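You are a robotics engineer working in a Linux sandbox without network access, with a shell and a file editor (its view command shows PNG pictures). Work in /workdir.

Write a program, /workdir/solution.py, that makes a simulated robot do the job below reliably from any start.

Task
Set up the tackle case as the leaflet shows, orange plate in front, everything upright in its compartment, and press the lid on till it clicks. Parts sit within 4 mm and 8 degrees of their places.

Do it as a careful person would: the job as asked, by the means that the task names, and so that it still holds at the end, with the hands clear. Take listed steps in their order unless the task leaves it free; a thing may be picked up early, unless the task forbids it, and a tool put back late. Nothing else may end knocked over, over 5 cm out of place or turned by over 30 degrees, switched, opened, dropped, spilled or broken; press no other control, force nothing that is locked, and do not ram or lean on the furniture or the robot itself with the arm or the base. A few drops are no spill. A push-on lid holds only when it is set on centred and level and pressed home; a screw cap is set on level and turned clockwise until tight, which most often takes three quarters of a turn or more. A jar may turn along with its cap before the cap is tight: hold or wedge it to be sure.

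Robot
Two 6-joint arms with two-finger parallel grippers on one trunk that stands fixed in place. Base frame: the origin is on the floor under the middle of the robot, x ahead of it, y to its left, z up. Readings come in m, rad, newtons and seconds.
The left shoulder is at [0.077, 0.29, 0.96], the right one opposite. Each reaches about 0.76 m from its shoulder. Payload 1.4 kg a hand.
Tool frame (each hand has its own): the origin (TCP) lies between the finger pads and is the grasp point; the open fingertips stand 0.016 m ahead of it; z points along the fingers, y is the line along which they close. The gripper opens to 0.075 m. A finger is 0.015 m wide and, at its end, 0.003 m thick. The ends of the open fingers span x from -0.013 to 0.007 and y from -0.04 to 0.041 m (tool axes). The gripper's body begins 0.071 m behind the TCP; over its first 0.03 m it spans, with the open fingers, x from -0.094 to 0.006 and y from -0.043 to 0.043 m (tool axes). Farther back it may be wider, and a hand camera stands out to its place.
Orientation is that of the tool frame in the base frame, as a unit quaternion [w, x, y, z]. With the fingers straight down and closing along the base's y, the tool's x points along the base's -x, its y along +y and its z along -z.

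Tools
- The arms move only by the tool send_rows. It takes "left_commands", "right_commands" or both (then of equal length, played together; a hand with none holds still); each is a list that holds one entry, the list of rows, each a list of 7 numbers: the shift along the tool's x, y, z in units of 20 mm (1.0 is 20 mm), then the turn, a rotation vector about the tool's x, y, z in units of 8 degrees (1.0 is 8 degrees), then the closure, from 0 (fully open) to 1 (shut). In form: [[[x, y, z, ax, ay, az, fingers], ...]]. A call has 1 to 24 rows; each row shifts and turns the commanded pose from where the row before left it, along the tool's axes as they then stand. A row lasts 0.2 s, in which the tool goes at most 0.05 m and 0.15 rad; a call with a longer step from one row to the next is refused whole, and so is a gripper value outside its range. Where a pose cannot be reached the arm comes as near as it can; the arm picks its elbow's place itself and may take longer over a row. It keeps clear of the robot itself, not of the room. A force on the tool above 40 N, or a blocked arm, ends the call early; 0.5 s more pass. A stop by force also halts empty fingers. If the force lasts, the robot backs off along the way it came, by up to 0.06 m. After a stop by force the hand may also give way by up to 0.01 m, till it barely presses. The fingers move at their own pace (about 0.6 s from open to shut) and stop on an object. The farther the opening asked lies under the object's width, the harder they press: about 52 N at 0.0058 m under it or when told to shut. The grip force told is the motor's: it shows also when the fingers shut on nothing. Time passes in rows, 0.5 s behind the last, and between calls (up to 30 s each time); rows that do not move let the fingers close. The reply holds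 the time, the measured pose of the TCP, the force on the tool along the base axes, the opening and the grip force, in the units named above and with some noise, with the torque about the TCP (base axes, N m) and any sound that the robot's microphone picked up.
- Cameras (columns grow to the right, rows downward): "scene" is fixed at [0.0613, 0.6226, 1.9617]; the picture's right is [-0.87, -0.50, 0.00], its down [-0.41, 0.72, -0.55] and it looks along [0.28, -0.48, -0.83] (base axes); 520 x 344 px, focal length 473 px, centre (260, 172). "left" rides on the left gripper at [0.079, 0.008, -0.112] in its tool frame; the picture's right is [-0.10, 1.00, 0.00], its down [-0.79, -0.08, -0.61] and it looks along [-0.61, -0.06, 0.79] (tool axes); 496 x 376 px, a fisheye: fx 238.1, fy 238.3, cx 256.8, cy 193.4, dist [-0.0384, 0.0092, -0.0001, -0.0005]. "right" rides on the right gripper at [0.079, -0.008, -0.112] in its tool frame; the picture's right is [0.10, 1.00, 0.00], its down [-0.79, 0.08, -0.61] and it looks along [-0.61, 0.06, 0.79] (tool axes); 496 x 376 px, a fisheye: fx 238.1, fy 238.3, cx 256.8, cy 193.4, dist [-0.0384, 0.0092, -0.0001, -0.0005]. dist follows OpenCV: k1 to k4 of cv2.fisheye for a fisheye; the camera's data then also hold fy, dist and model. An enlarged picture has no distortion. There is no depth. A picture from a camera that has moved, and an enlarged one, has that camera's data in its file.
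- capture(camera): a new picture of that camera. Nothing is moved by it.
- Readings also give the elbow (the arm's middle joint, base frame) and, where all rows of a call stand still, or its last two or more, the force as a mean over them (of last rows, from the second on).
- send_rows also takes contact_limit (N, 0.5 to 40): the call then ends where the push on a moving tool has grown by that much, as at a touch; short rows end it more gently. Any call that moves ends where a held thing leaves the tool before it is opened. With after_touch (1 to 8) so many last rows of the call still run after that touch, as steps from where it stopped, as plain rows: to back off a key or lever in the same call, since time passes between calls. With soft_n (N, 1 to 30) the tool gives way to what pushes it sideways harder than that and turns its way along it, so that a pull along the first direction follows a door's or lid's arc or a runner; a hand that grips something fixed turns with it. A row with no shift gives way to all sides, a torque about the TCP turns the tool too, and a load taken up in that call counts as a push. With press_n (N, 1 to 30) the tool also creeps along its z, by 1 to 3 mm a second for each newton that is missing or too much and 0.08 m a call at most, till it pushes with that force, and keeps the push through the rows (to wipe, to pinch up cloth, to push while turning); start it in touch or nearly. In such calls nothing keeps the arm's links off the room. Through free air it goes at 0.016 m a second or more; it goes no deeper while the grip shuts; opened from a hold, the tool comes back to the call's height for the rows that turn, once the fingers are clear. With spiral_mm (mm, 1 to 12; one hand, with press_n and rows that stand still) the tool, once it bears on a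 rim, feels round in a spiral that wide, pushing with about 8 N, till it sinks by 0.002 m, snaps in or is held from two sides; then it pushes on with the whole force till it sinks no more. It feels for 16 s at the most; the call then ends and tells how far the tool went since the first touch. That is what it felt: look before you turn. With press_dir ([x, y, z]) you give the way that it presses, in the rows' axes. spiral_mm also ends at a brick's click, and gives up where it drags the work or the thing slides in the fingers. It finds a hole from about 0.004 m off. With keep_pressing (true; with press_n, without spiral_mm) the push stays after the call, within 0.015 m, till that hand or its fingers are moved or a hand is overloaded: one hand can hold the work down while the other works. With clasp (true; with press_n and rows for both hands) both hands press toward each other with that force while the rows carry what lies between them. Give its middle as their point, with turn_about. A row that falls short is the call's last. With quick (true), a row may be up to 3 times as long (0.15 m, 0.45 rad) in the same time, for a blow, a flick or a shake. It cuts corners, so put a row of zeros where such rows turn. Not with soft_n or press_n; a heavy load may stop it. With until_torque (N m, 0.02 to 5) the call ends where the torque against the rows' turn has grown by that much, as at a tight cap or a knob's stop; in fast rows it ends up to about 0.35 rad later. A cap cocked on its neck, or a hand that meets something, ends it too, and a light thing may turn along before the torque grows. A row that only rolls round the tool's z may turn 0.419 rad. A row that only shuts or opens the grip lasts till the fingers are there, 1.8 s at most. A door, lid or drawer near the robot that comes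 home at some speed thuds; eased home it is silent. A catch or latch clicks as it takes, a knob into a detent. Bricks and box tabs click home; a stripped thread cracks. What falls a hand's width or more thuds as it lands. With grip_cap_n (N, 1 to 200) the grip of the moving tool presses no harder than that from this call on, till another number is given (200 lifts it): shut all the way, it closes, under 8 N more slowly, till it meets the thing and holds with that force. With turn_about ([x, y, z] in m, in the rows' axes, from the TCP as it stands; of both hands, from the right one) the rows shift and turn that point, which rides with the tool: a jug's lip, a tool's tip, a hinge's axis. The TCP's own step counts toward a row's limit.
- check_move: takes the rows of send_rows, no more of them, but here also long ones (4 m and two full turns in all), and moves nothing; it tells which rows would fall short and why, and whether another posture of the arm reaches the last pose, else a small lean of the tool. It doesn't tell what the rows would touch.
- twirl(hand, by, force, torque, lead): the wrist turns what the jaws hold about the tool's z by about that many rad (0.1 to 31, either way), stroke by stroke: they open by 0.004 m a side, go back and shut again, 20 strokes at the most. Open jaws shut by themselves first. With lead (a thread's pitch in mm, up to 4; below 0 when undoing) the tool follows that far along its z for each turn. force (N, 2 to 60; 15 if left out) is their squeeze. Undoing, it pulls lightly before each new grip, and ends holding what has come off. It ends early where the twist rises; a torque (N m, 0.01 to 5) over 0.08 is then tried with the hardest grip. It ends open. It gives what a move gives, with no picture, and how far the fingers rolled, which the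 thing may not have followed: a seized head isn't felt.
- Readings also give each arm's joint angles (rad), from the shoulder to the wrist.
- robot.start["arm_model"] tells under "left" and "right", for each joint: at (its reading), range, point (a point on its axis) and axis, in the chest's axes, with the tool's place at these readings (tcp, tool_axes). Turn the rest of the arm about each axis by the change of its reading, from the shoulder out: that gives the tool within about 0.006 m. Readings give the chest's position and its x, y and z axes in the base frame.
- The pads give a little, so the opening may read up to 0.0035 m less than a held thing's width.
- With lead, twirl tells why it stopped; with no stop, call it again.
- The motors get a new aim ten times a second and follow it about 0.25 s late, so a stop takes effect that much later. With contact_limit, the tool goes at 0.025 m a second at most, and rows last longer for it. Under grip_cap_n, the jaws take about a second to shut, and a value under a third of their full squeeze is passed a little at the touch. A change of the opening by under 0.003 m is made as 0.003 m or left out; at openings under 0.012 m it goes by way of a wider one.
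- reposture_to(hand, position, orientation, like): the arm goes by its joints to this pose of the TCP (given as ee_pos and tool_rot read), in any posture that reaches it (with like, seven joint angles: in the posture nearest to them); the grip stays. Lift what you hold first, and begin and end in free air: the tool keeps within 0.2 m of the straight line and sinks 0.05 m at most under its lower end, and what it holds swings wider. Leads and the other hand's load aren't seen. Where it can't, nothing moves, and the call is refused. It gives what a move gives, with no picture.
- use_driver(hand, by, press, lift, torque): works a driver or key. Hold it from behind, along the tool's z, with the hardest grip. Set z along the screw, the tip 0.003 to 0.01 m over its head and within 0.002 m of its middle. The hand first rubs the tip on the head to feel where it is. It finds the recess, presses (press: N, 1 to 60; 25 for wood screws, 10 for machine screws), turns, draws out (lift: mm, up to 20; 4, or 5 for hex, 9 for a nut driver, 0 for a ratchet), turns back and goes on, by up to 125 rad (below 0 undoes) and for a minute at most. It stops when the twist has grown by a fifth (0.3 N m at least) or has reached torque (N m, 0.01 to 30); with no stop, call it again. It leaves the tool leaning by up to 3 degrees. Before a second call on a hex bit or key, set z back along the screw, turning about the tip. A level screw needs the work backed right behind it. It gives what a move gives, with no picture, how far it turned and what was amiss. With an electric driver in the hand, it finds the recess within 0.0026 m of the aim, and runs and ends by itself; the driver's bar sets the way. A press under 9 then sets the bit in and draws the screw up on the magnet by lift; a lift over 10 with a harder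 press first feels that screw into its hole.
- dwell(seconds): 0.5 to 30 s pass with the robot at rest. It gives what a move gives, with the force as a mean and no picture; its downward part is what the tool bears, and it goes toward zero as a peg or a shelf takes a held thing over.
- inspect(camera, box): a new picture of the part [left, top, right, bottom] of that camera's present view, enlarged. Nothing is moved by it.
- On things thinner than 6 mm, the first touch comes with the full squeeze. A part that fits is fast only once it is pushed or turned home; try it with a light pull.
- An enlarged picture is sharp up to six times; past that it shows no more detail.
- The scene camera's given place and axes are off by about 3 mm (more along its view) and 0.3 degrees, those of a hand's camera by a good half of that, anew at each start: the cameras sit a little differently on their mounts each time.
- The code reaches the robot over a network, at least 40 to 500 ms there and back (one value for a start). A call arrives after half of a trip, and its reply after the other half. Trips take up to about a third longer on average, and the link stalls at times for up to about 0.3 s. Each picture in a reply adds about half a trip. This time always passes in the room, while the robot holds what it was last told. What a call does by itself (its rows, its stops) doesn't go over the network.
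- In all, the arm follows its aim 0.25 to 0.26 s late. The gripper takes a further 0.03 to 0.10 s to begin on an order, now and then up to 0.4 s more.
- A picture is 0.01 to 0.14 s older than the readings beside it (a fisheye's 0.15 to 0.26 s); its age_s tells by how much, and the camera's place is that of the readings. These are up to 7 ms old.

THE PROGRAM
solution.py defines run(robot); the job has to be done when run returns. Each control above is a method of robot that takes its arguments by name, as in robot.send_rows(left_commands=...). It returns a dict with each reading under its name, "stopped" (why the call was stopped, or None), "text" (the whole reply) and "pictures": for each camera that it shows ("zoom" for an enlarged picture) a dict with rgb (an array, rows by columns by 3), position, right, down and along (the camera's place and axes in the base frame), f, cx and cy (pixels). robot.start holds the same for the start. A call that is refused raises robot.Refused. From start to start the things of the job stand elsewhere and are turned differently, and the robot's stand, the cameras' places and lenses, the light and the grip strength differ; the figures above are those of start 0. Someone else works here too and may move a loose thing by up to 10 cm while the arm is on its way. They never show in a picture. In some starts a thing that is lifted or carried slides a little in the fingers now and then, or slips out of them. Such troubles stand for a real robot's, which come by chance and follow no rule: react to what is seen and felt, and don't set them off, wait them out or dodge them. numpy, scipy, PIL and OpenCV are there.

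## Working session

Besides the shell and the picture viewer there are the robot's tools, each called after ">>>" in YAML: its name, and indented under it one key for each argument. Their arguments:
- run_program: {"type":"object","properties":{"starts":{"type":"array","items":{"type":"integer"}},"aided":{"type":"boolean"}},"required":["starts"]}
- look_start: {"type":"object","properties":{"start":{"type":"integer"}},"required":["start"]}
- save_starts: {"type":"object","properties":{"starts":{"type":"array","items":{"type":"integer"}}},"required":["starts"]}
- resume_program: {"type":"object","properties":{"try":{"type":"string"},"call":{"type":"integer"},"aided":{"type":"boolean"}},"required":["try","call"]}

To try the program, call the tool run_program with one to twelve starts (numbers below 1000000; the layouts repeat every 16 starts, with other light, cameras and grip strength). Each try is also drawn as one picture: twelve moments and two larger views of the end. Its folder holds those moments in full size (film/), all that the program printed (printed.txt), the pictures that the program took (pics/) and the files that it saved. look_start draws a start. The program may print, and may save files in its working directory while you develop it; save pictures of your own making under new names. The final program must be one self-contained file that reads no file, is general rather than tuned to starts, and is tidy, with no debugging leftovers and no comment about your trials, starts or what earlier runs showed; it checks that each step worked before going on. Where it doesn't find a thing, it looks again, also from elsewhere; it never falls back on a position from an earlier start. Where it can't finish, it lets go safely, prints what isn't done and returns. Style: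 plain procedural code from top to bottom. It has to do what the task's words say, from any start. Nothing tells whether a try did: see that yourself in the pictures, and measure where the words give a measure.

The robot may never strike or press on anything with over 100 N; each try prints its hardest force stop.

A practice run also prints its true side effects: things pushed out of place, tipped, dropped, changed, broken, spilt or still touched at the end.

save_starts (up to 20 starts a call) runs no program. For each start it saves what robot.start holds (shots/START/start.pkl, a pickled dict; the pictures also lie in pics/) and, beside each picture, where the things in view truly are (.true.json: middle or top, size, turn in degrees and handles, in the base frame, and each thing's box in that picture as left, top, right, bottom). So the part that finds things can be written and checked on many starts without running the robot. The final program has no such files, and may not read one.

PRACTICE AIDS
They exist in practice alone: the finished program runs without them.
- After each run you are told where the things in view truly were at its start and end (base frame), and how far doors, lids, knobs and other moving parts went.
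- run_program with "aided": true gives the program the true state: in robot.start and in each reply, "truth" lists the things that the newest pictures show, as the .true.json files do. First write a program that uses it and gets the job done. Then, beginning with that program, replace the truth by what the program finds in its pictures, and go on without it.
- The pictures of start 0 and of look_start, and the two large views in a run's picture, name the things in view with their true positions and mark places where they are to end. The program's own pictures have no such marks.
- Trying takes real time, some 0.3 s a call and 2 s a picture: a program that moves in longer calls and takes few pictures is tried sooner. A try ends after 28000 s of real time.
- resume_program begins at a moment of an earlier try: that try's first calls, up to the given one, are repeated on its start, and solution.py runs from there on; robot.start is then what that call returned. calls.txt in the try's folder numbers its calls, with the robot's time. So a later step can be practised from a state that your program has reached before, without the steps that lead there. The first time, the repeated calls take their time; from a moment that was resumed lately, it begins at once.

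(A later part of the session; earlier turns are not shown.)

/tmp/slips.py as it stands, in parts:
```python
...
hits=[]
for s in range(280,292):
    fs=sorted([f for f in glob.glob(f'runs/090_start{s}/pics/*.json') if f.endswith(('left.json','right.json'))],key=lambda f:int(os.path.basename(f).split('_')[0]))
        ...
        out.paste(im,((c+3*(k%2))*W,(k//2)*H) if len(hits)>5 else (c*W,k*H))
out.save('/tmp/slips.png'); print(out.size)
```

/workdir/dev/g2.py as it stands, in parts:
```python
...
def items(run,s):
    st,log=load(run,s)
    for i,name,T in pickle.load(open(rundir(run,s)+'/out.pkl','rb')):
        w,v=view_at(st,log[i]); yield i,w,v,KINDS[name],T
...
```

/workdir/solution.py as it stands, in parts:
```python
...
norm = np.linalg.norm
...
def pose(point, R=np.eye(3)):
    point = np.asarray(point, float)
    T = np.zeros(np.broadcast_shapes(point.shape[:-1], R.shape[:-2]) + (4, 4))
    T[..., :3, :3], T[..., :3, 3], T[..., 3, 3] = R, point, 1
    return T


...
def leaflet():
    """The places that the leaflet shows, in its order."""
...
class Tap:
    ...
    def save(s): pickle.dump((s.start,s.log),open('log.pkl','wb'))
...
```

>>> resume_program:
  try: "090_start290"
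  call: 743

```text
start 290: the program ran to its end; ended at 1379 s after 166 calls; force stops 0; side effects: none; picture: runs/094_start290/film.png
truly, at the start (base frame, m): tackle case middle [0.616, 0.066, 0.761], turned 79.0 degrees; divider middle [0.381, -0.216, 0.766], turned -91.0 degrees; divider middle [0.381, -0.252, 0.766], turned -91.0 degrees; divider middle [0.381, -0.288, 0.766], turned -91.0 degrees; divider middle [0.381, -0.324, 0.766], turned -91.0 degrees; divider middle [0.38, -0.36, 0.766], turned -91.0 degrees; divider middle [0.38, -0.396, 0.766], turned -91.0 degrees; gold jigging lure middle [0.385, 0.222, 0.748], turned 55.0 degrees; teal jigging lure middle [0.596, 0.436, 0.748], turned 96.0 degrees; green bait pot middle [0.508, 0.334, 0.752], turned 43.0 degrees; blue line spool middle [0.595, 0.349, 0.749], turned -36.0 degrees; blue line spool middle [0.443, -0.081, 0.749], turned -113.0 degrees; black bait pot middle [0.42, 0.314, 0.752], turned 3.0 degrees; red bobber middle [0.397, 0.059, 0.757], turned -71.0 degrees; yellow bobber middle [0.454, 0.215, 0.757], turned 148.0 degrees; pink depth weight middle [0.773, 0.246, 0.755], turned -65.0 degrees
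truly, at the end (base frame, m): tackle case middle [0.431, 0.066, 0.761], turned -89.0 degrees; divider middle [0.431, 0.134, 0.762], turned -89.0 degrees; divider middle [0.37, 0.133, 0.762], turned -89.0 degrees; divider middle [0.372, -0.004, 0.762], turned -89.0 degrees; divider middle [0.371, 0.065, 0.762], turned -89.0 degrees; divider middle [0.433, -0.002, 0.762], turned -89.0 degrees; divider middle [0.493, 0.067, 0.762], turned -89.0 degrees; gold jigging lure middle [0.49, 0.136, 0.752], turned -89.0 degrees; teal jigging lure middle [0.494, -0.002, 0.752], turned -89.0 degrees; green bait pot middle [0.429, 0.169, 0.756], turned 29.0 degrees; blue line spool middle [0.431, 0.098, 0.753], turned -49.0 degrees; blue line spool middle [0.433, 0.034, 0.753], turned -142.0 degrees; black bait pot middle [0.434, -0.037, 0.756], turned -11.0 degrees; red bobber middle [0.37, 0.167, 0.761], turned -41.0 degrees; yellow bobber middle [0.371, 0.1, 0.761], turned 164.0 degrees; pink depth weight middle [0.372, 0.031, 0.759], turned -34.0 degrees
0 False True [1.43  0.561 0.117] [-0.005  0.015 -0.017] ['sunk [-22.7  -0.3  -9.9   1.8 -21.   -1.5]']
1 False True [1.434 0.579 0.115] [-0.002  0.021 -0.017] ['sunk [-12.6   0.8  -7.8  -2.   -2.2   1.5]']
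2 False True [1.451 0.546 0.137] [ 0.003  0.021 -0.017] ['sunk [-9.5  0.2 -7.1 -0.   3.3  1.4]']
3 False True [1.372 0.72  0.034] [ 0.013  0.023 -0.017] ['sunk [-10.6  -0.3  -6.7   4.6  -4.3  -1.4]']
4 False False [1.448 0.565 0.138] [ 0.013  0.025 -0.017] ['sunk [-5.6  0.2 -6.1 -2.8 19.1 -3.2]']
5 True True [1.463 0.574 0.092] [ 0.005  0.003 -0.009] ['sunk [-0.8  0.5 -0.2 -0.3 -1.3  2.5]']
6 True True [1.455 0.6   0.06 ] [ 0.005 -0.006 -0.004] ['sunk [ -2.   -0.1   0.8   3.4 -13.8  -2.4]']
7 True True [1.46  0.597 0.079] [ 0.008 -0.012  0.003] ['sunk [2.8 0.6 0.5 1.3 6.7 3.3]']
8 True True [1.47  0.568 0.09 ] [ 0.001 -0.001  0.003] ['sunk [ 0.2  0.4  1.  -1.3 -2.5  1.9]']
True
```

```bash
cd /workdir; python3 dev/final.py; diff final_v1.py solution.py; cp solution.py final_v2.py
```

```text
1790c1790
<     that has been measured before. Tells whether it is held."""
---
>     that has been measured before. An arm that keeps missing has to get in step again. Tells whether it is held."""
1811a1812
>         arm.in_step &= w.restless < 0.5
```

>>> run_program:
  starts: [292,293,294,295,296,297,298,299,300,301,302,306]

```text
start 292: the program ran to its end; ended at 1663 s after 933 calls; force stops 0; side effects: none; picture: runs/095_start292/film.png
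truly, at the start (base frame, m): tackle case middle [0.607, 0.048, 0.761], turned -89.0 degrees; divider middle [0.463, -0.227, 0.766], turned -88.0 degrees; divider middle [0.464, -0.263, 0.766], turned -88.0 degrees; divider middle [0.465, -0.299, 0.766], turned -88.0 degrees; divider middle [0.467, -0.335, 0.766], turned -88.0 degrees; divider middle [0.468, -0.37, 0.766], turned -88.0 degrees; divider middle [0.469, -0.406, 0.766], turned -88.0 degrees; gold jigging lure middle [0.692, 0.259, 0.748], turned 73.0 degrees; teal jigging lure middle [0.47, 0.366, 0.748], turned -129.0 degrees; green bait pot middle [0.435, 0.211, 0.752], turned 50.0 degrees; blue line spool middle [0.707, 0.486, 0.749], turned 67.0 degrees; blue line spool middle [0.435, -0.095, 0.749], turned 62.0 degrees; black bait pot middle [0.782, 0.318, 0.752], turned 156.0 degrees; red bobber middle [0.54, 0.265, 0.757], turned -66.0 degrees; yellow bobber middle [0.756, 0.389, 0.757], turned 6.0 degrees; pink depth weight middle [0.553, 0.338, 0.755], turned -39.0 degrees
truly, at the end (base frame, m): tackle case middle [0.459, 0.055, 0.761], turned -81.0 degrees; divider middle [0.411, -0.022, 0.762], turned -81.0 degrees; divider middle [0.4, 0.046, 0.762], turned -81.0 degrees; divider middle [0.39, 0.113, 0.762], turned -81.0 degrees; divider middle [0.471, -0.013, 0.762], turned -81.0 degrees; divider middle [0.45, 0.123, 0.762], turned -81.0 degrees; divider middle [0.521, 0.064, 0.762], turned -81.0 degrees; gold jigging lure middle [0.509, 0.131, 0.752], turned -81.0 degrees; teal jigging lure middle [0.529, -0.004, 0.752], turned -81.0 degrees; green bait pot middle [0.444, 0.157, 0.756], turned 73.0 degrees; blue line spool middle [0.466, 0.023, 0.753], turned 106.0 degrees; blue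 line spool middle [0.456, 0.087, 0.753], turned 55.0 degrees; black bait pot middle [0.475, -0.048, 0.756], turned 151.0 degrees; red bobber middle [0.385, 0.148, 0.761], turned -58.0 degrees; yellow bobber middle [0.395, 0.08, 0.761], turned -1.0 degrees; pink depth weight middle [0.404, 0.012, 0.759], turned -30.0 degrees

start 293: the program ran to its end; ended at 1232 s after 791 calls; force stops 0; side effects: none; picture: runs/095_start293/film.png
truly, at the start (base frame, m): tackle case middle [0.55, -0.027, 0.761], turned -93.0 degrees; divider middle [0.37, -0.3, 0.766], turned -90.0 degrees; divider middle [0.37, -0.336, 0.766], turned -90.0 degrees; divider middle [0.37, -0.372, 0.766], turned -90.0 degrees; divider middle [0.37, -0.408, 0.766], turned -90.0 degrees; divider middle [0.37, -0.444, 0.766], turned -90.0 degrees; divider middle [0.37, -0.48, 0.766], turned -90.0 degrees; gold jigging lure middle [0.732, 0.192, 0.748], turned 174.0 degrees; teal jigging lure middle [0.373, 0.132, 0.748], turned -150.0 degrees; green bait pot middle [0.4, 0.018, 0.752], turned -116.0 degrees; blue line spool middle [0.43, 0.358, 0.749], turned -168.0 degrees; blue line spool middle [0.362, -0.198, 0.749], turned -180.0 degrees; black bait pot middle [0.519, 0.335, 0.752], turned -29.0 degrees; red bobber middle [0.308, -0.36, 0.757], turned 5.0 degrees; yellow bobber middle [0.551, 0.241, 0.757], turned -88.0 degrees; pink depth weight middle [0.607, 0.185, 0.755], turned 61.0 degrees
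truly, at the end (base frame, m): tackle case middle [0.436, -0.013, 0.761], turned -90.0 degrees; divider middle [0.376, -0.082, 0.762], turned -90.0 degrees; divider middle [0.437, -0.082, 0.762], turned -90.0 degrees; divider middle [0.376, -0.013, 0.762], turned -90.0 degrees; divider middle [0.438, 0.055, 0.762], turned -90.0 degrees; divider middle [0.376, 0.055, 0.762], turned -90.0 degrees; divider middle [0.498, -0.014, 0.762], turned -90.0 degrees; gold jigging lure middle [0.498, 0.055, 0.752], turned -90.0 degrees; teal jigging lure middle [0.5, -0.083, 0.752], turned -90.0 degrees; green bait pot middle [0.437, 0.09, 0.756], turned -86.0 degrees; blue line spool middle [0.437, 0.018, 0.753], turned 177.0 degrees; blue line spool middle [0.436, -0.046, 0.753], turned 105.0 degrees; black bait pot middle [0.436, -0.116, 0.756], turned -44.0 degrees; red bobber middle [0.376, 0.091, 0.761], turned 94.0 degrees; yellow bobber middle [0.376, 0.021, 0.761], turned -88.0 degrees; pink depth weight middle [0.377, -0.048, 0.759], turned 76.0 degrees

start 294: the program ran to its end; ended at 1350 s after 835 calls; force stops 0; side effects: none; picture: runs/095_start294/film.png
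truly, at the start (base frame, m): tackle case middle [0.544, -0.104, 0.761], turned -90.0 degrees; divider middle [0.345, -0.329, 0.766], turned -84.0 degrees; divider middle [0.348, -0.365, 0.766], turned -84.0 degrees; divider middle [0.352, -0.401, 0.766], turned -84.0 degrees; divider middle [0.356, -0.437, 0.766], turned -84.0 degrees; divider middle [0.359, -0.472, 0.766], turned -84.0 degrees; divider middle [0.363, -0.508, 0.766], turned -84.0 degrees; gold jigging lure middle [0.581, 0.333, 0.748], turned 44.0 degrees; teal jigging lure middle [0.399, -0.065, 0.748], turned 83.0 degrees; green bait pot middle [0.59, 0.155, 0.752], turned -113.0 degrees; blue line spool middle [0.414, 0.18, 0.749], turned 137.0 degrees; blue line spool middle [0.31, -0.238, 0.749], turned 169.0 degrees; black bait pot middle [0.406, -0.179, 0.752], turned -73.0 degrees; red bobber middle [0.366, 0.11, 0.757], turned -96.0 degrees; yellow bobber middle [0.393, 0.042, 0.757], turned -89.0 degrees; pink depth weight middle [0.734, 0.142, 0.755], turned -55.0 degrees
truly, at the end (base frame, m): tackle case middle [0.442, -0.069, 0.761], turned -90.0 degrees; divider middle [0.382, -0.138, 0.762], turned -90.0 degrees; divider middle [0.382, -0.07, 0.762], turned -90.0 degrees; divider middle [0.382, 0.0, 0.762], turned -90.0 degrees; divider middle [0.443, -0.137, 0.762], turned -90.0 degrees; divider middle [0.443, -0.001, 0.762], turned -90.0 degrees; divider middle [0.504, -0.07, 0.762], turned -90.0 degrees; gold jigging lure middle [0.504, -0.003, 0.752], turned -90.0 degrees; teal jigging lure middle [0.504, -0.139, 0.752], turned -90.0 degrees; green bait pot middle [0.442, 0.034, 0.756], turned -98.0 degrees; blue line spool middle [0.443, -0.038, 0.753], turned 152.0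 degrees; blue line spool middle [0.444, -0.101, 0.753], turned 64.0 degrees; black bait pot middle [0.442, -0.174, 0.756], turned -89.0 degrees; red bobber middle [0.383, 0.034, 0.761], turned -171.0 degrees; yellow bobber middle [0.382, -0.035, 0.761], turned -45.0 degrees; pink depth weight middle [0.381, -0.103, 0.759], turned -102.0 degrees

start 295: the program ran to its end; ended at 1861 s after 1032 calls; force stops 0; side effects: none; picture: runs/095_start295/film.png
truly, at the start (base frame, m): tackle case middle [0.662, 0.055, 0.761], turned -91.0 degrees; divider middle [0.492, -0.081, 0.766], turned -93.0 degrees; divider middle [0.49, -0.117, 0.766], turned -93.0 degrees; divider middle [0.488, -0.153, 0.766], turned -93.0 degrees; divider middle [0.486, -0.189, 0.766], turned -93.0 degrees; divider middle [0.484, -0.225, 0.766], turned -93.0 degrees; divider middle [0.482, -0.26, 0.766], turned -93.0 degrees; gold jigging lure middle [0.649, 0.415, 0.748], turned -112.0 degrees; teal jigging lure middle [0.491, 0.403, 0.748], turned -75.0 degrees; green bait pot middle [0.468, 0.246, 0.752], turned -30.0 degrees; blue line spool middle [0.644, 0.301, 0.749], turned -180.0 degrees; blue line spool middle [0.474, 0.18, 0.749], turned 92.0 degrees; black bait pot middle [0.426, 0.101, 0.752], turned -119.0 degrees; red bobber middle [0.531, 0.048, 0.757], turned -87.0 degrees; yellow bobber middle [0.473, 0.021, 0.757], turned 137.0 degrees; pink depth weight middle [0.757, 0.36, 0.755], turned -11.0 degrees
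truly, at the end (base frame, m): tackle case middle [0.481, 0.102, 0.761], turned -88.0 degrees; divider middle [0.543, 0.105, 0.762], turned -87.0 degrees; divider middle [0.479, 0.171, 0.762], turned -88.0 degrees; divider middle [0.485, 0.034, 0.762], turned -88.0 degrees; divider middle [0.419, 0.168, 0.762], turned -87.0 degrees; divider middle [0.422, 0.1, 0.762], turned -88.0 degrees; divider middle [0.425, 0.032, 0.762], turned -87.0 degrees; gold jigging lure middle [0.541, 0.174, 0.752], turned -88.0 degrees; teal jigging lure middle [0.547, 0.035, 0.752], turned -89.0 degrees; green bait pot middle [0.478, 0.206, 0.756], turned -28.0 degrees; blue line spool middle [0.483, 0.071, 0.753], turned -179.0 degrees; blue line spool middle [0.482, 0.134, 0.753], turned 108.0 degrees; black bait pot middle [0.486, -0.001, 0.756], turned -89.0 degrees; red bobber middle [0.418, 0.203, 0.761], turned -84.0 degrees; yellow bobber middle [0.42, 0.135, 0.761], turned 124.0 degrees; pink depth weight middle [0.423, 0.066, 0.759], turned -41.0 degrees

start 296: the program ran to its end; ended at 1343 s after 847 calls; force stops 0; side effects: none; picture: runs/095_start296/film.png
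truly, at the start (base frame, m): tackle case middle [0.574, 0.047, 0.761], turned -86.0 degrees; divider middle [0.423, -0.224, 0.766], turned -90.0 degrees; divider middle [0.423, -0.26, 0.766], turned -90.0 degrees; divider middle [0.422, -0.296, 0.766], turned -90.0 degrees; divider middle [0.422, -0.332, 0.766], turned -90.0 degrees; divider middle [0.422, -0.368, 0.766], turned -90.0 degrees; divider middle [0.422, -0.404, 0.766], turned -90.0 degrees; gold jigging lure middle [0.726, 0.476, 0.748], turned 139.0 degrees; teal jigging lure middle [0.387, 0.245, 0.748], turned 72.0 degrees; green bait pot middle [0.42, 0.076, 0.752], turned 112.0 degrees; blue line spool middle [0.699, 0.288, 0.749], turned 148.0 degrees; blue line spool middle [0.422, -0.069, 0.749], turned 157.0 degrees; black bait pot middle [0.503, 0.402, 0.752], turned -4.0 degrees; red bobber middle [0.445, -0.162, 0.757], turned -60.0 degrees; yellow bobber middle [0.427, 0.367, 0.757], turned -153.0 degrees; pink depth weight middle [0.716, 0.153, 0.755], turned 18.0 degrees
truly, at the end (base frame, m): tackle case middle [0.426, 0.04, 0.761], turned -88.0 degrees; divider middle [0.489, 0.042, 0.762], turned -88.0 degrees; divider middle [0.369, -0.031, 0.762], turned -88.0 degrees; divider middle [0.425, 0.108, 0.762], turned -88.0 degrees; divider middle [0.366, 0.038, 0.762], turned -88.0 degrees; divider middle [0.43, -0.029, 0.762], turned -88.0 degrees; divider middle [0.365, 0.107, 0.762], turned -88.0 degrees; gold jigging lure middle [0.487, 0.11, 0.752], turned -89.0 degrees; teal jigging lure middle [0.491, -0.028, 0.752], turned -88.0 degrees; green bait pot middle [0.424, 0.142, 0.756], turned 158.0 degrees; blue line spool middle [0.429, 0.008, 0.753], turned 165.0 degrees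; blue line spool middle [0.427, 0.073, 0.753], turned 129.0 degrees; black bait pot middle [0.43, -0.064, 0.756], turned -3.0 degrees; red bobber middle [0.364, 0.142, 0.761], turned -73.0 degrees; yellow bobber middle [0.365, 0.072, 0.761], turned -151.0 degrees; pink depth weight middle [0.368, 0.003, 0.759], turned -40.0 degrees

start 297: the program ran to its end; ended at 1378 s after 897 calls; force stops 0; side effects: none; picture: runs/095_start297/film.png
truly, at the start (base frame, m): tackle case middle [0.563, -0.063, 0.761], turned 98.0 degrees; divider middle [0.428, -0.272, 0.766], turned -94.0 degrees; divider middle [0.425, -0.308, 0.766], turned -94.0 degrees; divider middle [0.422, -0.344, 0.766], turned -94.0 degrees; divider middle [0.42, -0.38, 0.766], turned -94.0 degrees; divider middle [0.417, -0.416, 0.766], turned -94.0 degrees; divider middle [0.414, -0.452, 0.766], turned -94.0 degrees; gold jigging lure middle [0.729, 0.24, 0.748], turned -27.0 degrees; teal jigging lure middle [0.612, 0.133, 0.748], turned 178.0 degrees; green bait pot middle [0.581, 0.321, 0.752], turned 98.0 degrees; blue line spool middle [0.444, 0.367, 0.749], turned 95.0 degrees; blue line spool middle [0.387, -0.121, 0.749], turned 88.0 degrees; black bait pot middle [0.595, 0.201, 0.752], turned 66.0 degrees; red bobber middle [0.384, -0.008, 0.757], turned 1.0 degrees; yellow bobber middle [0.503, 0.212, 0.757], turned 87.0 degrees; pink depth weight middle [0.453, 0.144, 0.755], turned 19.0 degrees
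truly, at the end (base frame, m): tackle case middle [0.438, 0.021, 0.761], turned -91.0 degrees; divider middle [0.501, 0.02, 0.762], turned -91.0 degrees; divider middle [0.379, 0.021, 0.762], turned -91.0 degrees; divider middle [0.44, 0.09, 0.762], turned -91.0 degrees; divider middle [0.38, 0.09, 0.762], turned -91.0 degrees; divider middle [0.439, -0.047, 0.762], turned -91.0 degrees; divider middle [0.378, -0.047, 0.762], turned -91.0 degrees; gold jigging lure middle [0.503, 0.088, 0.752], turned -91.0 degrees; teal jigging lure middle [0.501, -0.05, 0.752], turned -91.0 degrees; green bait pot middle [0.44, 0.124, 0.756], turned 98.0 degrees; blue line spool middle [0.44, 0.053, 0.753], turned 80.0 degrees; blue line spool middle [0.44, -0.011, 0.753], turned 58.0 degrees; black bait pot middle [0.438, -0.083, 0.756], turned 80.0 degrees; red bobber middle [0.381, 0.125, 0.761], turned 45.0 degrees; yellow bobber middle [0.379, 0.056, 0.761], turned 101.0 degrees; pink depth weight middle [0.379, -0.014, 0.759], turned 33.0 degrees

start 298: the program ran to its end; ended at 1536 s after 893 calls; force stops 0; side effects: none; picture: runs/095_start298/film.png
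truly, at the start (base frame, m): tackle case middle [0.573, -0.01, 0.761], turned -83.0 degrees; divider middle [0.38, -0.18, 0.766], turned -86.0 degrees; divider middle [0.382, -0.216, 0.766], turned -86.0 degrees; divider middle [0.384, -0.252, 0.766], turned -86.0 degrees; divider middle [0.387, -0.288, 0.766], turned -86.0 degrees; divider middle [0.389, -0.324, 0.766], turned -86.0 degrees; divider middle [0.392, -0.36, 0.766], turned -86.0 degrees; gold jigging lure middle [0.454, 0.419, 0.748], turned -89.0 degrees; teal jigging lure middle [0.647, 0.286, 0.748], turned -85.0 degrees; green bait pot middle [0.391, 0.175, 0.752], turned 57.0 degrees; blue line spool middle [0.513, 0.348, 0.749], turned -23.0 degrees; blue line spool middle [0.412, -0.014, 0.749], turned 86.0 degrees; black bait pot middle [0.39, 0.078, 0.752], turned -172.0 degrees; red bobber middle [0.511, 0.189, 0.757], turned 62.0 degrees; yellow bobber middle [0.459, 0.245, 0.757], turned -88.0 degrees; pink depth weight middle [0.595, 0.26, 0.755], turned 11.0 degrees
truly, at the end (base frame, m): tackle case middle [0.42, 0.061, 0.761], turned -91.0 degrees; divider middle [0.423, 0.129, 0.762], turned -91.0 degrees; divider middle [0.36, -0.006, 0.762], turned -91.0 degrees; divider middle [0.361, 0.131, 0.762], turned -91.0 degrees; divider middle [0.482, 0.06, 0.762], turned -91.0 degrees; divider middle [0.361, 0.062, 0.762], turned -91.0 degrees; divider middle [0.42, -0.007, 0.762], turned -91.0 degrees; gold jigging lure middle [0.484, 0.129, 0.752], turned -91.0 degrees; teal jigging lure middle [0.482, -0.011, 0.752], turned -91.0 degrees; green bait pot middle [0.423, 0.164, 0.756], turned 71.0 degrees; blue line spool middle [0.422, 0.094, 0.753], turned -26.0 degrees; blue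 line spool middle [0.421, 0.03, 0.753], turned 55.0 degrees; black bait pot middle [0.42, -0.044, 0.756], turned -145.0 degrees; red bobber middle [0.362, 0.166, 0.761], turned 74.0 degrees; yellow bobber middle [0.362, 0.097, 0.761], turned -89.0 degrees; pink depth weight middle [0.359, 0.028, 0.759], turned 14.0 degrees

start 299: the program ran to its end; ended at 1312 s after 796 calls; force stops 0; side effects: none; picture: runs/095_start299/film.png
truly, at the start (base frame, m): tackle case middle [0.545, -0.062, 0.761], turned -88.0 degrees; divider middle [0.341, -0.348, 0.766], turned -77.0 degrees; divider middle [0.349, -0.383, 0.766], turned -77.0 degrees; divider middle [0.358, -0.418, 0.766], turned -77.0 degrees; divider middle [0.366, -0.453, 0.766], turned -77.0 degrees; divider middle [0.375, -0.488, 0.766], turned -77.0 degrees; divider middle [0.383, -0.523, 0.766], turned -77.0 degrees; gold jigging lure middle [0.336, -0.022, 0.748], turned -79.0 degrees; teal jigging lure middle [0.354, 0.104, 0.748], turned -1.0 degrees; green bait pot middle [0.486, -0.274, 0.752], turned 0.0 degrees; blue line spool middle [0.384, 0.232, 0.749], turned -10.0 degrees; blue line spool middle [0.316, -0.175, 0.749], turned 78.0 degrees; black bait pot middle [0.615, 0.146, 0.752], turned 119.0 degrees; red bobber middle [0.413, -0.25, 0.757], turned -20.0 degrees; yellow bobber middle [0.414, 0.353, 0.757], turned -155.0 degrees; pink depth weight middle [0.394, -0.139, 0.755], turned -16.0 degrees
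truly, at the end (base frame, m): tackle case middle [0.425, 0.019, 0.761], turned -83.0 degrees; divider middle [0.374, -0.056, 0.762], turned -83.0 degrees; divider middle [0.487, 0.027, 0.762], turned -83.0 degrees; divider middle [0.366, 0.012, 0.762], turned -83.0 degrees; divider middle [0.418, 0.087, 0.762], turned -83.0 degrees; divider middle [0.435, -0.048, 0.762], turned -83.0 degrees; divider middle [0.357, 0.08, 0.762], turned -83.0 degrees; gold jigging lure middle [0.479, 0.094, 0.752], turned -84.0 degrees; teal jigging lure middle [0.496, -0.044, 0.752], turned -83.0 degrees; green bait pot middle [0.413, 0.121, 0.756], turned 7.0 degrees; blue line spool middle [0.429, -0.011, 0.753], turned 11.0 degrees; blue line spool middle [0.422, 0.051, 0.753], turned 145.0 degrees; black bait pot middle [0.437, -0.083, 0.756], turned 107.0 degrees; red bobber middle [0.352, 0.115, 0.761], turned -14.0 degrees; yellow bobber middle [0.361, 0.047, 0.761], turned -161.0 degrees; pink depth weight middle [0.369, -0.022, 0.759], turned -8.0 degrees

start 300: the program ran to its end; ended at 1424 s after 919 calls; force stops 0; side effects: none; picture: runs/095_start300/film.png
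truly, at the start (base frame, m): tackle case middle [0.538, -0.07, 0.761], turned -88.0 degrees; divider middle [0.349, -0.264, 0.766], turned -94.0 degrees; divider middle [0.346, -0.3, 0.766], turned -94.0 degrees; divider middle [0.344, -0.336, 0.766], turned -94.0 degrees; divider middle [0.342, -0.372, 0.766], turned -94.0 degrees; divider middle [0.339, -0.408, 0.766], turned -94.0 degrees; divider middle [0.337, -0.444, 0.766], turned -94.0 degrees; gold jigging lure middle [0.399, -0.125, 0.748], turned 70.0 degrees; teal jigging lure middle [0.34, -0.016, 0.748], turned -179.0 degrees; green bait pot middle [0.693, -0.106, 0.752], turned 177.0 degrees; blue line spool middle [0.432, 0.363, 0.749], turned 81.0 degrees; blue line spool middle [0.318, -0.08, 0.749], turned -119.0 degrees; black bait pot middle [0.595, 0.151, 0.752], turned 22.0 degrees; red bobber middle [0.392, 0.296, 0.757], turned 88.0 degrees; yellow bobber middle [0.438, 0.29, 0.757], turned 96.0 degrees; pink depth weight middle [0.437, 0.193, 0.755], turned -38.0 degrees
truly, at the end (base frame, m): tackle case middle [0.426, -0.022, 0.761], turned -90.0 degrees; divider middle [0.366, 0.046, 0.762], turned -90.0 degrees; divider middle [0.365, -0.09, 0.762], turned -90.0 degrees; divider middle [0.366, -0.022, 0.762], turned -90.0 degrees; divider middle [0.427, -0.091, 0.762], turned -90.0 degrees; divider middle [0.427, 0.047, 0.762], turned -90.0 degrees; divider middle [0.488, -0.023, 0.762], turned -90.0 degrees; gold jigging lure middle [0.487, 0.047, 0.752], turned -92.0 degrees; teal jigging lure middle [0.488, -0.093, 0.752], turned -91.0 degrees; green bait pot middle [0.427, 0.082, 0.756], turned 131.0 degrees; blue line spool middle [0.426, 0.01, 0.753], turned 66.0 degrees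; blue line spool middle [0.427, -0.054, 0.753], turned -74.0 degrees; black bait pot middle [0.425, -0.126, 0.756], turned 37.0 degrees; red bobber middle [0.364, 0.081, 0.761], turned 76.0 degrees; yellow bobber middle [0.366, 0.013, 0.761], turned 96.0 degrees; pink depth weight middle [0.365, -0.056, 0.759], turned -23.0 degrees

start 301: the program ran to its end; ended at 1620 s after 924 calls; force stops 0; side effects: none; picture: runs/095_start301/film.png
truly, at the start (base frame, m): tackle case middle [0.596, -0.195, 0.761], turned 85.0 degrees; divider middle [0.42, -0.348, 0.766], turned -93.0 degrees; divider middle [0.418, -0.384, 0.766], turned -93.0 degrees; divider middle [0.415, -0.42, 0.766], turned -93.0 degrees; divider middle [0.413, -0.456, 0.766], turned -93.0 degrees; divider middle [0.411, -0.492, 0.766], turned -93.0 degrees; divider middle [0.409, -0.528, 0.766], turned -93.0 degrees; gold jigging lure middle [0.438, 0.152, 0.748], turned 131.0 degrees; teal jigging lure middle [0.404, 0.059, 0.748], turned -156.0 degrees; green bait pot middle [0.44, -0.162, 0.752], turned -62.0 degrees; blue line spool middle [0.624, 0.066, 0.749], turned -9.0 degrees; blue line spool middle [0.365, -0.67, 0.749], turned -163.0 degrees; black bait pot middle [0.521, 0.191, 0.752], turned -5.0 degrees; red bobber middle [0.42, -0.031, 0.757], turned 126.0 degrees; yellow bobber middle [0.71, 0.124, 0.757], turned -49.0 degrees; pink depth weight middle [0.59, 0.216, 0.755], turned -12.0 degrees
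truly, at the end (base frame, m): tackle case middle [0.428, -0.013, 0.761], turned -89.0 degrees; divider middle [0.428, 0.056, 0.762], turned -89.0 degrees; divider middle [0.491, -0.012, 0.762], turned -89.0 degrees; divider middle [0.431, -0.082, 0.762], turned -89.0 degrees; divider middle [0.37, -0.083, 0.762], turned -89.0 degrees; divider middle [0.369, -0.015, 0.762], turned -89.0 degrees; divider middle [0.367, 0.054, 0.762], turned -89.0 degrees; gold jigging lure middle [0.488, 0.057, 0.752], turned -89.0 degrees; teal jigging lure middle [0.493, -0.081, 0.752], turned -88.0 degrees; green bait pot middle [0.427, 0.09, 0.756], turned -137.0 degrees; blue line spool middle [0.428, 0.02, 0.753], turned 7.0 degrees; blue line spool middle [0.43, -0.045, 0.753], turned -116.0 degrees; black bait pot middle [0.431, -0.117, 0.756], turned 11.0 degrees; red bobber middle [0.367, 0.089, 0.761], turned 159.0 degrees; yellow bobber middle [0.368, 0.02, 0.761], turned 103.0 degrees; pink depth weight middle [0.369, -0.049, 0.759], turned -11.0 degrees

start 302: the program ran to its end; ended at 1319 s after 835 calls; force stops 0; side effects: none; picture: runs/095_start302/film.png
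truly, at the start (base frame, m): tackle case middle [0.533, -0.067, 0.761], turned -89.0 degrees; divider middle [0.38, -0.279, 0.766], turned -99.0 degrees; divider middle [0.375, -0.314, 0.766], turned -99.0 degrees; divider middle [0.369, -0.35, 0.766], turned -99.0 degrees; divider middle [0.364, -0.385, 0.766], turned -99.0 degrees; divider middle [0.358, -0.421, 0.766], turned -99.0 degrees; divider middle [0.353, -0.457, 0.766], turned -99.0 degrees; gold jigging lure middle [0.414, 0.162, 0.748], turned -153.0 degrees; teal jigging lure middle [0.51, 0.124, 0.748], turned -134.0 degrees; green bait pot middle [0.353, 0.091, 0.752], turned 10.0 degrees; blue line spool middle [0.613, 0.254, 0.749], turned 69.0 degrees; blue line spool middle [0.375, -0.165, 0.749], turned 82.0 degrees; black bait pot middle [0.711, 0.137, 0.752], turned 111.0 degrees; red bobber middle [0.36, -0.069, 0.757], turned 112.0 degrees; yellow bobber middle [0.47, 0.281, 0.757], turned -154.0 degrees; pink depth weight middle [0.507, 0.392, 0.755], turned -164.0 degrees
truly, at the end (base frame, m): tackle case middle [0.435, 0.063, 0.761], turned -91.0 degrees; divider middle [0.438, 0.131, 0.762], turned -91.0 degrees; divider middle [0.373, -0.005, 0.762], turned -91.0 degrees; divider middle [0.435, -0.006, 0.762], turned -91.0 degrees; divider middle [0.375, 0.064, 0.762], turned -91.0 degrees; divider middle [0.377, 0.132, 0.762], turned -91.0 degrees; divider middle [0.497, 0.061, 0.762], turned -91.0 degrees; gold jigging lure middle [0.498, 0.128, 0.752], turned -91.0 degrees; teal jigging lure middle [0.495, -0.01, 0.752], turned -91.0 degrees; green bait pot middle [0.438, 0.166, 0.756], turned 54.0 degrees; blue line spool middle [0.438, 0.093, 0.753], turned 66.0 degrees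; blue line spool middle [0.436, 0.032, 0.753], turned 78.0 degrees; black bait pot middle [0.433, -0.04, 0.756], turned 109.0 degrees; red bobber middle [0.377, 0.168, 0.761], turned 162.0 degrees; yellow bobber middle [0.375, 0.099, 0.761], turned -155.0 degrees; pink depth weight middle [0.374, 0.029, 0.759], turned 180.0 degrees

start 306: the program ran to its end; ended at 1549 s after 958 calls; force stops 0; side effects: none; picture: runs/095_start306/film.png
truly, at the start (base frame, m): tackle case middle [0.616, 0.066, 0.761], turned 79.0 degrees; divider middle [0.381, -0.216, 0.766], turned -91.0 degrees; divider middle [0.381, -0.252, 0.766], turned -91.0 degrees; divider middle [0.381, -0.288, 0.766], turned -91.0 degrees; divider middle [0.381, -0.324, 0.766], turned -91.0 degrees; divider middle [0.38, -0.36, 0.766], turned -91.0 degrees; divider middle [0.38, -0.396, 0.766], turned -91.0 degrees; gold jigging lure middle [0.385, 0.222, 0.748], turned 55.0 degrees; teal jigging lure middle [0.596, 0.436, 0.748], turned 96.0 degrees; green bait pot middle [0.508, 0.334, 0.752], turned 43.0 degrees; blue line spool middle [0.595, 0.349, 0.749], turned -36.0 degrees; blue line spool middle [0.443, -0.081, 0.749], turned -113.0 degrees; black bait pot middle [0.42, 0.314, 0.752], turned 3.0 degrees; red bobber middle [0.397, 0.059, 0.757], turned -71.0 degrees; yellow bobber middle [0.454, 0.215, 0.757], turned 148.0 degrees; pink depth weight middle [0.773, 0.246, 0.755], turned -65.0 degrees
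truly, at the end (base frame, m): tackle case middle [0.432, 0.068, 0.761], turned -89.0 degrees; divider middle [0.432, 0.137, 0.762], turned -89.0 degrees; divider middle [0.374, -0.001, 0.762], turned -89.0 degrees; divider middle [0.435, 0.0, 0.762], turned -89.0 degrees; divider middle [0.373, 0.067, 0.762], turned -89.0 degrees; divider middle [0.371, 0.135, 0.762], turned -88.0 degrees; divider middle [0.494, 0.069, 0.762], turned -89.0 degrees; gold jigging lure middle [0.491, 0.137, 0.752], turned -89.0 degrees; teal jigging lure middle [0.495, -0.001, 0.752], turned -89.0 degrees; green bait pot middle [0.432, 0.17, 0.756], turned 14.0 degrees; blue line spool middle [0.432, 0.1, 0.753], turned -35.0 degrees; blue line spool middle [0.434, 0.037, 0.753], turned -141.0 degrees; black bait pot middle [0.435, -0.036, 0.756], turned -25.0 degrees; red bobber middle [0.371, 0.171, 0.761], turned 66.0 degrees; yellow bobber middle [0.372, 0.1, 0.761], turned -151.0 degrees; pink depth weight middle [0.372, 0.032, 0.759], turned -19.0 degrees
```

```bash
cd /workdir; cmp solution.py final_v2.py && echo "solution.py == final_v2.py"; for d in runs/095_start*; do cmp -s $d/solution.py solution.py || echo "differs $d"; done; wc -c runs/095_start*/printed.txt | tail -13
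cat > /tmp/meas.py <<'E'
import numpy as np
# per start: case x,y,turn | 6 dividers | gold, teal (x,y,turn) | green, spool, spool, black, red, yellow, pink   (mm)
D={
292:((459,55,-81),[(411,-22),(400,46),(390,113),(471,-13),(450,123),(521,64)],(509,131,-81),(529,-4,-81),[(444,157),(466,23),(456,87),(475,-48),(385,148),(395,80),(404,12)]),
293:((436,-13,-90),[(376,-82),(437,-82),(376,-13),(438,55),(376,55),(498,-14)],(498,55,-90),(500,-83,-90),[(437,90),(437,18),(436,-46),(436,-116),(376,91),(376,21),(377,-48)]),
294:((442,-69,-90),[(382,-138),(382,-70),(382,0),(443,-137),(443,-1),(504,-70)],(504,-3,-90),(504,-139,-90),[(442,34),(443,-38),(444,-101),(442,-174),(383,34),(382,-35),(381,-103)]),
295:((481,102,-88),[(543,105),(479,171),(485,34),(419,168),(422,100),(425,32)],(541,174,-88),(547,35,-89),[(478,206),(483,71),(482,134),(486,-1),(418,203),(420,135),(423,66)]),
296:((426,40,-88),[(489,42),(369,-31),(425,108),(366,38),(430,-29),(365,107)],(487,110,-89),(491,-28,-88),[(424,142),(429,8),(427,73),(430,-64),(364,142),(365,72),(368,3)]),
297:((438,21,-91),[(501,20),(379,21),(440,90),(380,90),(439,-47),(378,-47)],(503,88,-91),(501,-50,-91),[(440,124),(440,53),(440,-11),(438,-83),(381,125),(379,56),(379,-14)]),
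298:((420,61,-91),[(423,129),(360,-6),(361,131),(482,60),(361,62),(420,-7)],(484,129,-91),(482,-11,-91),[(423,164),(422,94),(421,30),(420,-44),(362,166),(362,97),(359,28)]),
299:((425,19,-83),[(374,-56),(487,27),(366,12),(418,87),(435,-48),(357,80)],(479,94,-84),(496,-44,-83),[(413,121),(429,-11),(422,51),(437,-83),(352,115),(361,47),(369,-22)]),
300:((426,-22,-90),[(366,46),(365,-90),(366,-22),(427,-91),(427,47),(488,-23)],(487,47,-92),(488,-93,-91),[(427,82),(426,10),(427,-54),(425,-126),(364,81),(366,13),(365,-56)]),
301:((428,-13,-89),[(428,56),(491,-12),(431,-82),(370,-83),(369,-15),(367,54)],(488,57,-89),(493,-81,-88),[(427,90),(428,20),(430,-45),(431,-117),(367,89),(368,20),(369,-49)]),
302:((435,63,-91),[(438,131),(373,-5),(435,-6),(375,64),(377,132),(497,61)],(498,128,-91),(495,-10,-91),[(438,166),(438,93),(436,32),(433,-40),(377,168),(375,99),(374,29)]),
306:((432,68,-89),[(432,137),(374,-1),(435,0),(373,67),(371,135),(494,69)],(491,137,-89),(495,-1,-89),[(432,170),(432,100),(434,37),(435,-36),(371,171),(372,100),(372,32)]),
}
import solution as S
P=[(p.sort.name,p.pose[:2,3]*1000) for p in S.leaflet()]
names=['divider']*6+['gold lure','teal lure','green pot','spool','spool','black pot','red bobber','yellow bobber','pink weight']
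for s,(c,dv,g,t,r) in D.items():
    a=np.radians(c[2]+90); R=np.array([[np.cos(a),-np.sin(a)],[np.sin(a),np.cos(a)]])
    L=(np.array(dv+[g[:2],t[:2]]+r,float)-c[:2])@R-[1.5,0]
    e=[];used=set()
    for n,l in zip(names,L):
        d,k=min((np.linalg.norm(l-p),k) for k,(m,p) in enumerate(P) if m==n); e.append(d); used.add(k)
    print(s,'distinct places',len(used),'max %.1f mm'%max(e),names[int(np.argmax(e))],'lure turn',g[2]-c[2],t[2]-c[2])
E
PYTHONDONTWRITEBYTECODE=1 PYTHONPATH=. python3 /tmp/meas.py
cat > /tmp/v.py <<'E'
from PIL import Image, ImageDraw
import glob,os
S=[*range(292,303),306]
num=lambda f:int(os.path.basename(f).split('_')[0])
out=Image.new('RGB',(4*420,3*420)); end=Image.new('RGB',(3*600,4*400))
for i,s in enumerate(S):
    fs=sorted(glob.glob(f'runs/095_start{s}/pics/*_zoom.png'),key=num)
    im=Image.open(fs[-1]).convert('RGB').resize((420,420)); ImageDraw.Draw(im).text((4,4),str(s),fill=(255,0,0)); out.paste(im,((i%4)*420,(i//4)*420))
    f=sorted(glob.glob(f'runs/095_start{s}/film/*.png'))[-1]
    im=Image.open(f).convert('RGB').resize((600,400)); ImageDraw.Draw(im).text((4,4),str(s),fill=(255,0,0)); end.paste(im,((i%3)*600,(i//3)*400))
    h=sorted(glob.glob(f'runs/095_start{s}/pics/*.png'),key=num)
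    print(s,''.join(os.path.basename(x).split('_')[1][0] for x in h[-48:]))
out.save('/tmp/last95.png'); end.save('/tmp/end95.png')
E
python3 /tmp/v.py
sed 's/range(280,292)/[*range(292,303),306]/; s/090_start/095_start/; s#/tmp/slips.png#/tmp/slips95.png#' /tmp/slips.py > /tmp/slips95.py; python3 /tmp/slips95.py
```

```text
solution.py == final_v2.py
0 runs/095_start292/printed.txt
0 runs/095_start293/printed.txt
0 runs/095_start294/printed.txt
0 runs/095_start295/printed.txt
0 runs/095_start296/printed.txt
0 runs/095_start297/printed.txt
0 runs/095_start298/printed.txt
0 runs/095_start299/printed.txt
0 runs/095_start300/printed.txt
0 runs/095_start301/printed.txt
0 runs/095_start302/printed.txt
0 runs/095_start306/printed.txt
0 total
292 lzllzzlzlzlzzlzlzlzzlzrzrzrllzzlzrzrzzrzrrlzzlzl
293 zrzrzlzzlzrzrzzrzlzlzzlzlzlzzlzrzlzzlzrzrzrzzrzr
294 zrzlzlzzlzrzlzzlzllzzlzrzlzzlzrzrzrzzrrrzrrzzrzr
295 zlzlzlzzlzrzrzrllzzlzrzzrrrzzrrrzrrzzrrrzrrzzrzr
296 zrzzrzlzlzzlzlzlzzlzllzzlzlzlzzlzrzrzzrzrrlzzlzl
297 zzlzrzlzzlzlzlzzlzlzlzzlzrzlzzlzrzrzzrrrzrrzzrzr
298 rzlzzlzlzlzzlzlzlzzlzlzlzzlzrzrzrzzrrrzrrzrzzrzr
299 zrzrzzrzlzlzzlzlzrzzrzrzlzzlzrzrzrlrzzrzrzrzzrzr
300 lzlzlzlzzlzlzlzzlzrzlzzlzrzrzrlrrrrrzzrzrzrzzrzr
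301 zzlzrzlzzlzlzlzzlzllzzlzlzlzzlzrzlzzlzrzrzrzzrzr
302 zzlzlrzzrzrzrzzrzlzlzzlzlzlzzlzlzlzzlzrzrzrzzrzr
306 zllzllzzlzlzlzllzzlzrzlzlzlzlzlzrzlzlzlzrzrzzrzr
292 []
293 []
294 []
295 []
296 []
297 []
298 []
299 []
300 []
301 []
302 []
306 [('125_left', [0.46, 0.12, 0.94])]
(1200, 303)Traceback (most recent call last):
  File "/tmp/meas.py", line 17, in <module>
    import solution as S
  File "/workdir/solution.py", line 9, in <module>
    import cv2
ModuleNotFoundError: No module named 'cv2'
```

```bash
cd /workdir; sed -i 's/^import solution as S/import sys; sys.path.insert(0,"\/workdir"); import solution as S/' /tmp/meas.py; python3 -B /tmp/meas.py
```

```text
292 distinct places 15 max 2.6 mm teal lure lure turn 0 0
293 distinct places 15 max 1.8 mm teal lure lure turn 0 0
294 distinct places 15 max 3.0 mm gold lure lure turn 0 0
295 distinct places 15 max 1.2 mm divider lure turn 0 -1
296 distinct places 15 max 1.5 mm gold lure lure turn -1 0
297 distinct places 15 max 2.1 mm pink weight lure turn 0 0
298 distinct places 15 max 2.0 mm teal lure lure turn 0 0
299 distinct places 15 max 2.2 mm teal lure lure turn -1 0
300 distinct places 15 max 2.6 mm black pot lure turn -2 -1
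301 distinct places 15 max 1.4 mm spool lure turn 0 1
302 distinct places 15 max 3.2 mm teal lure lure turn 0 0
306 distinct places 15 max 2.5 mm gold lure lure turn 0 0
```

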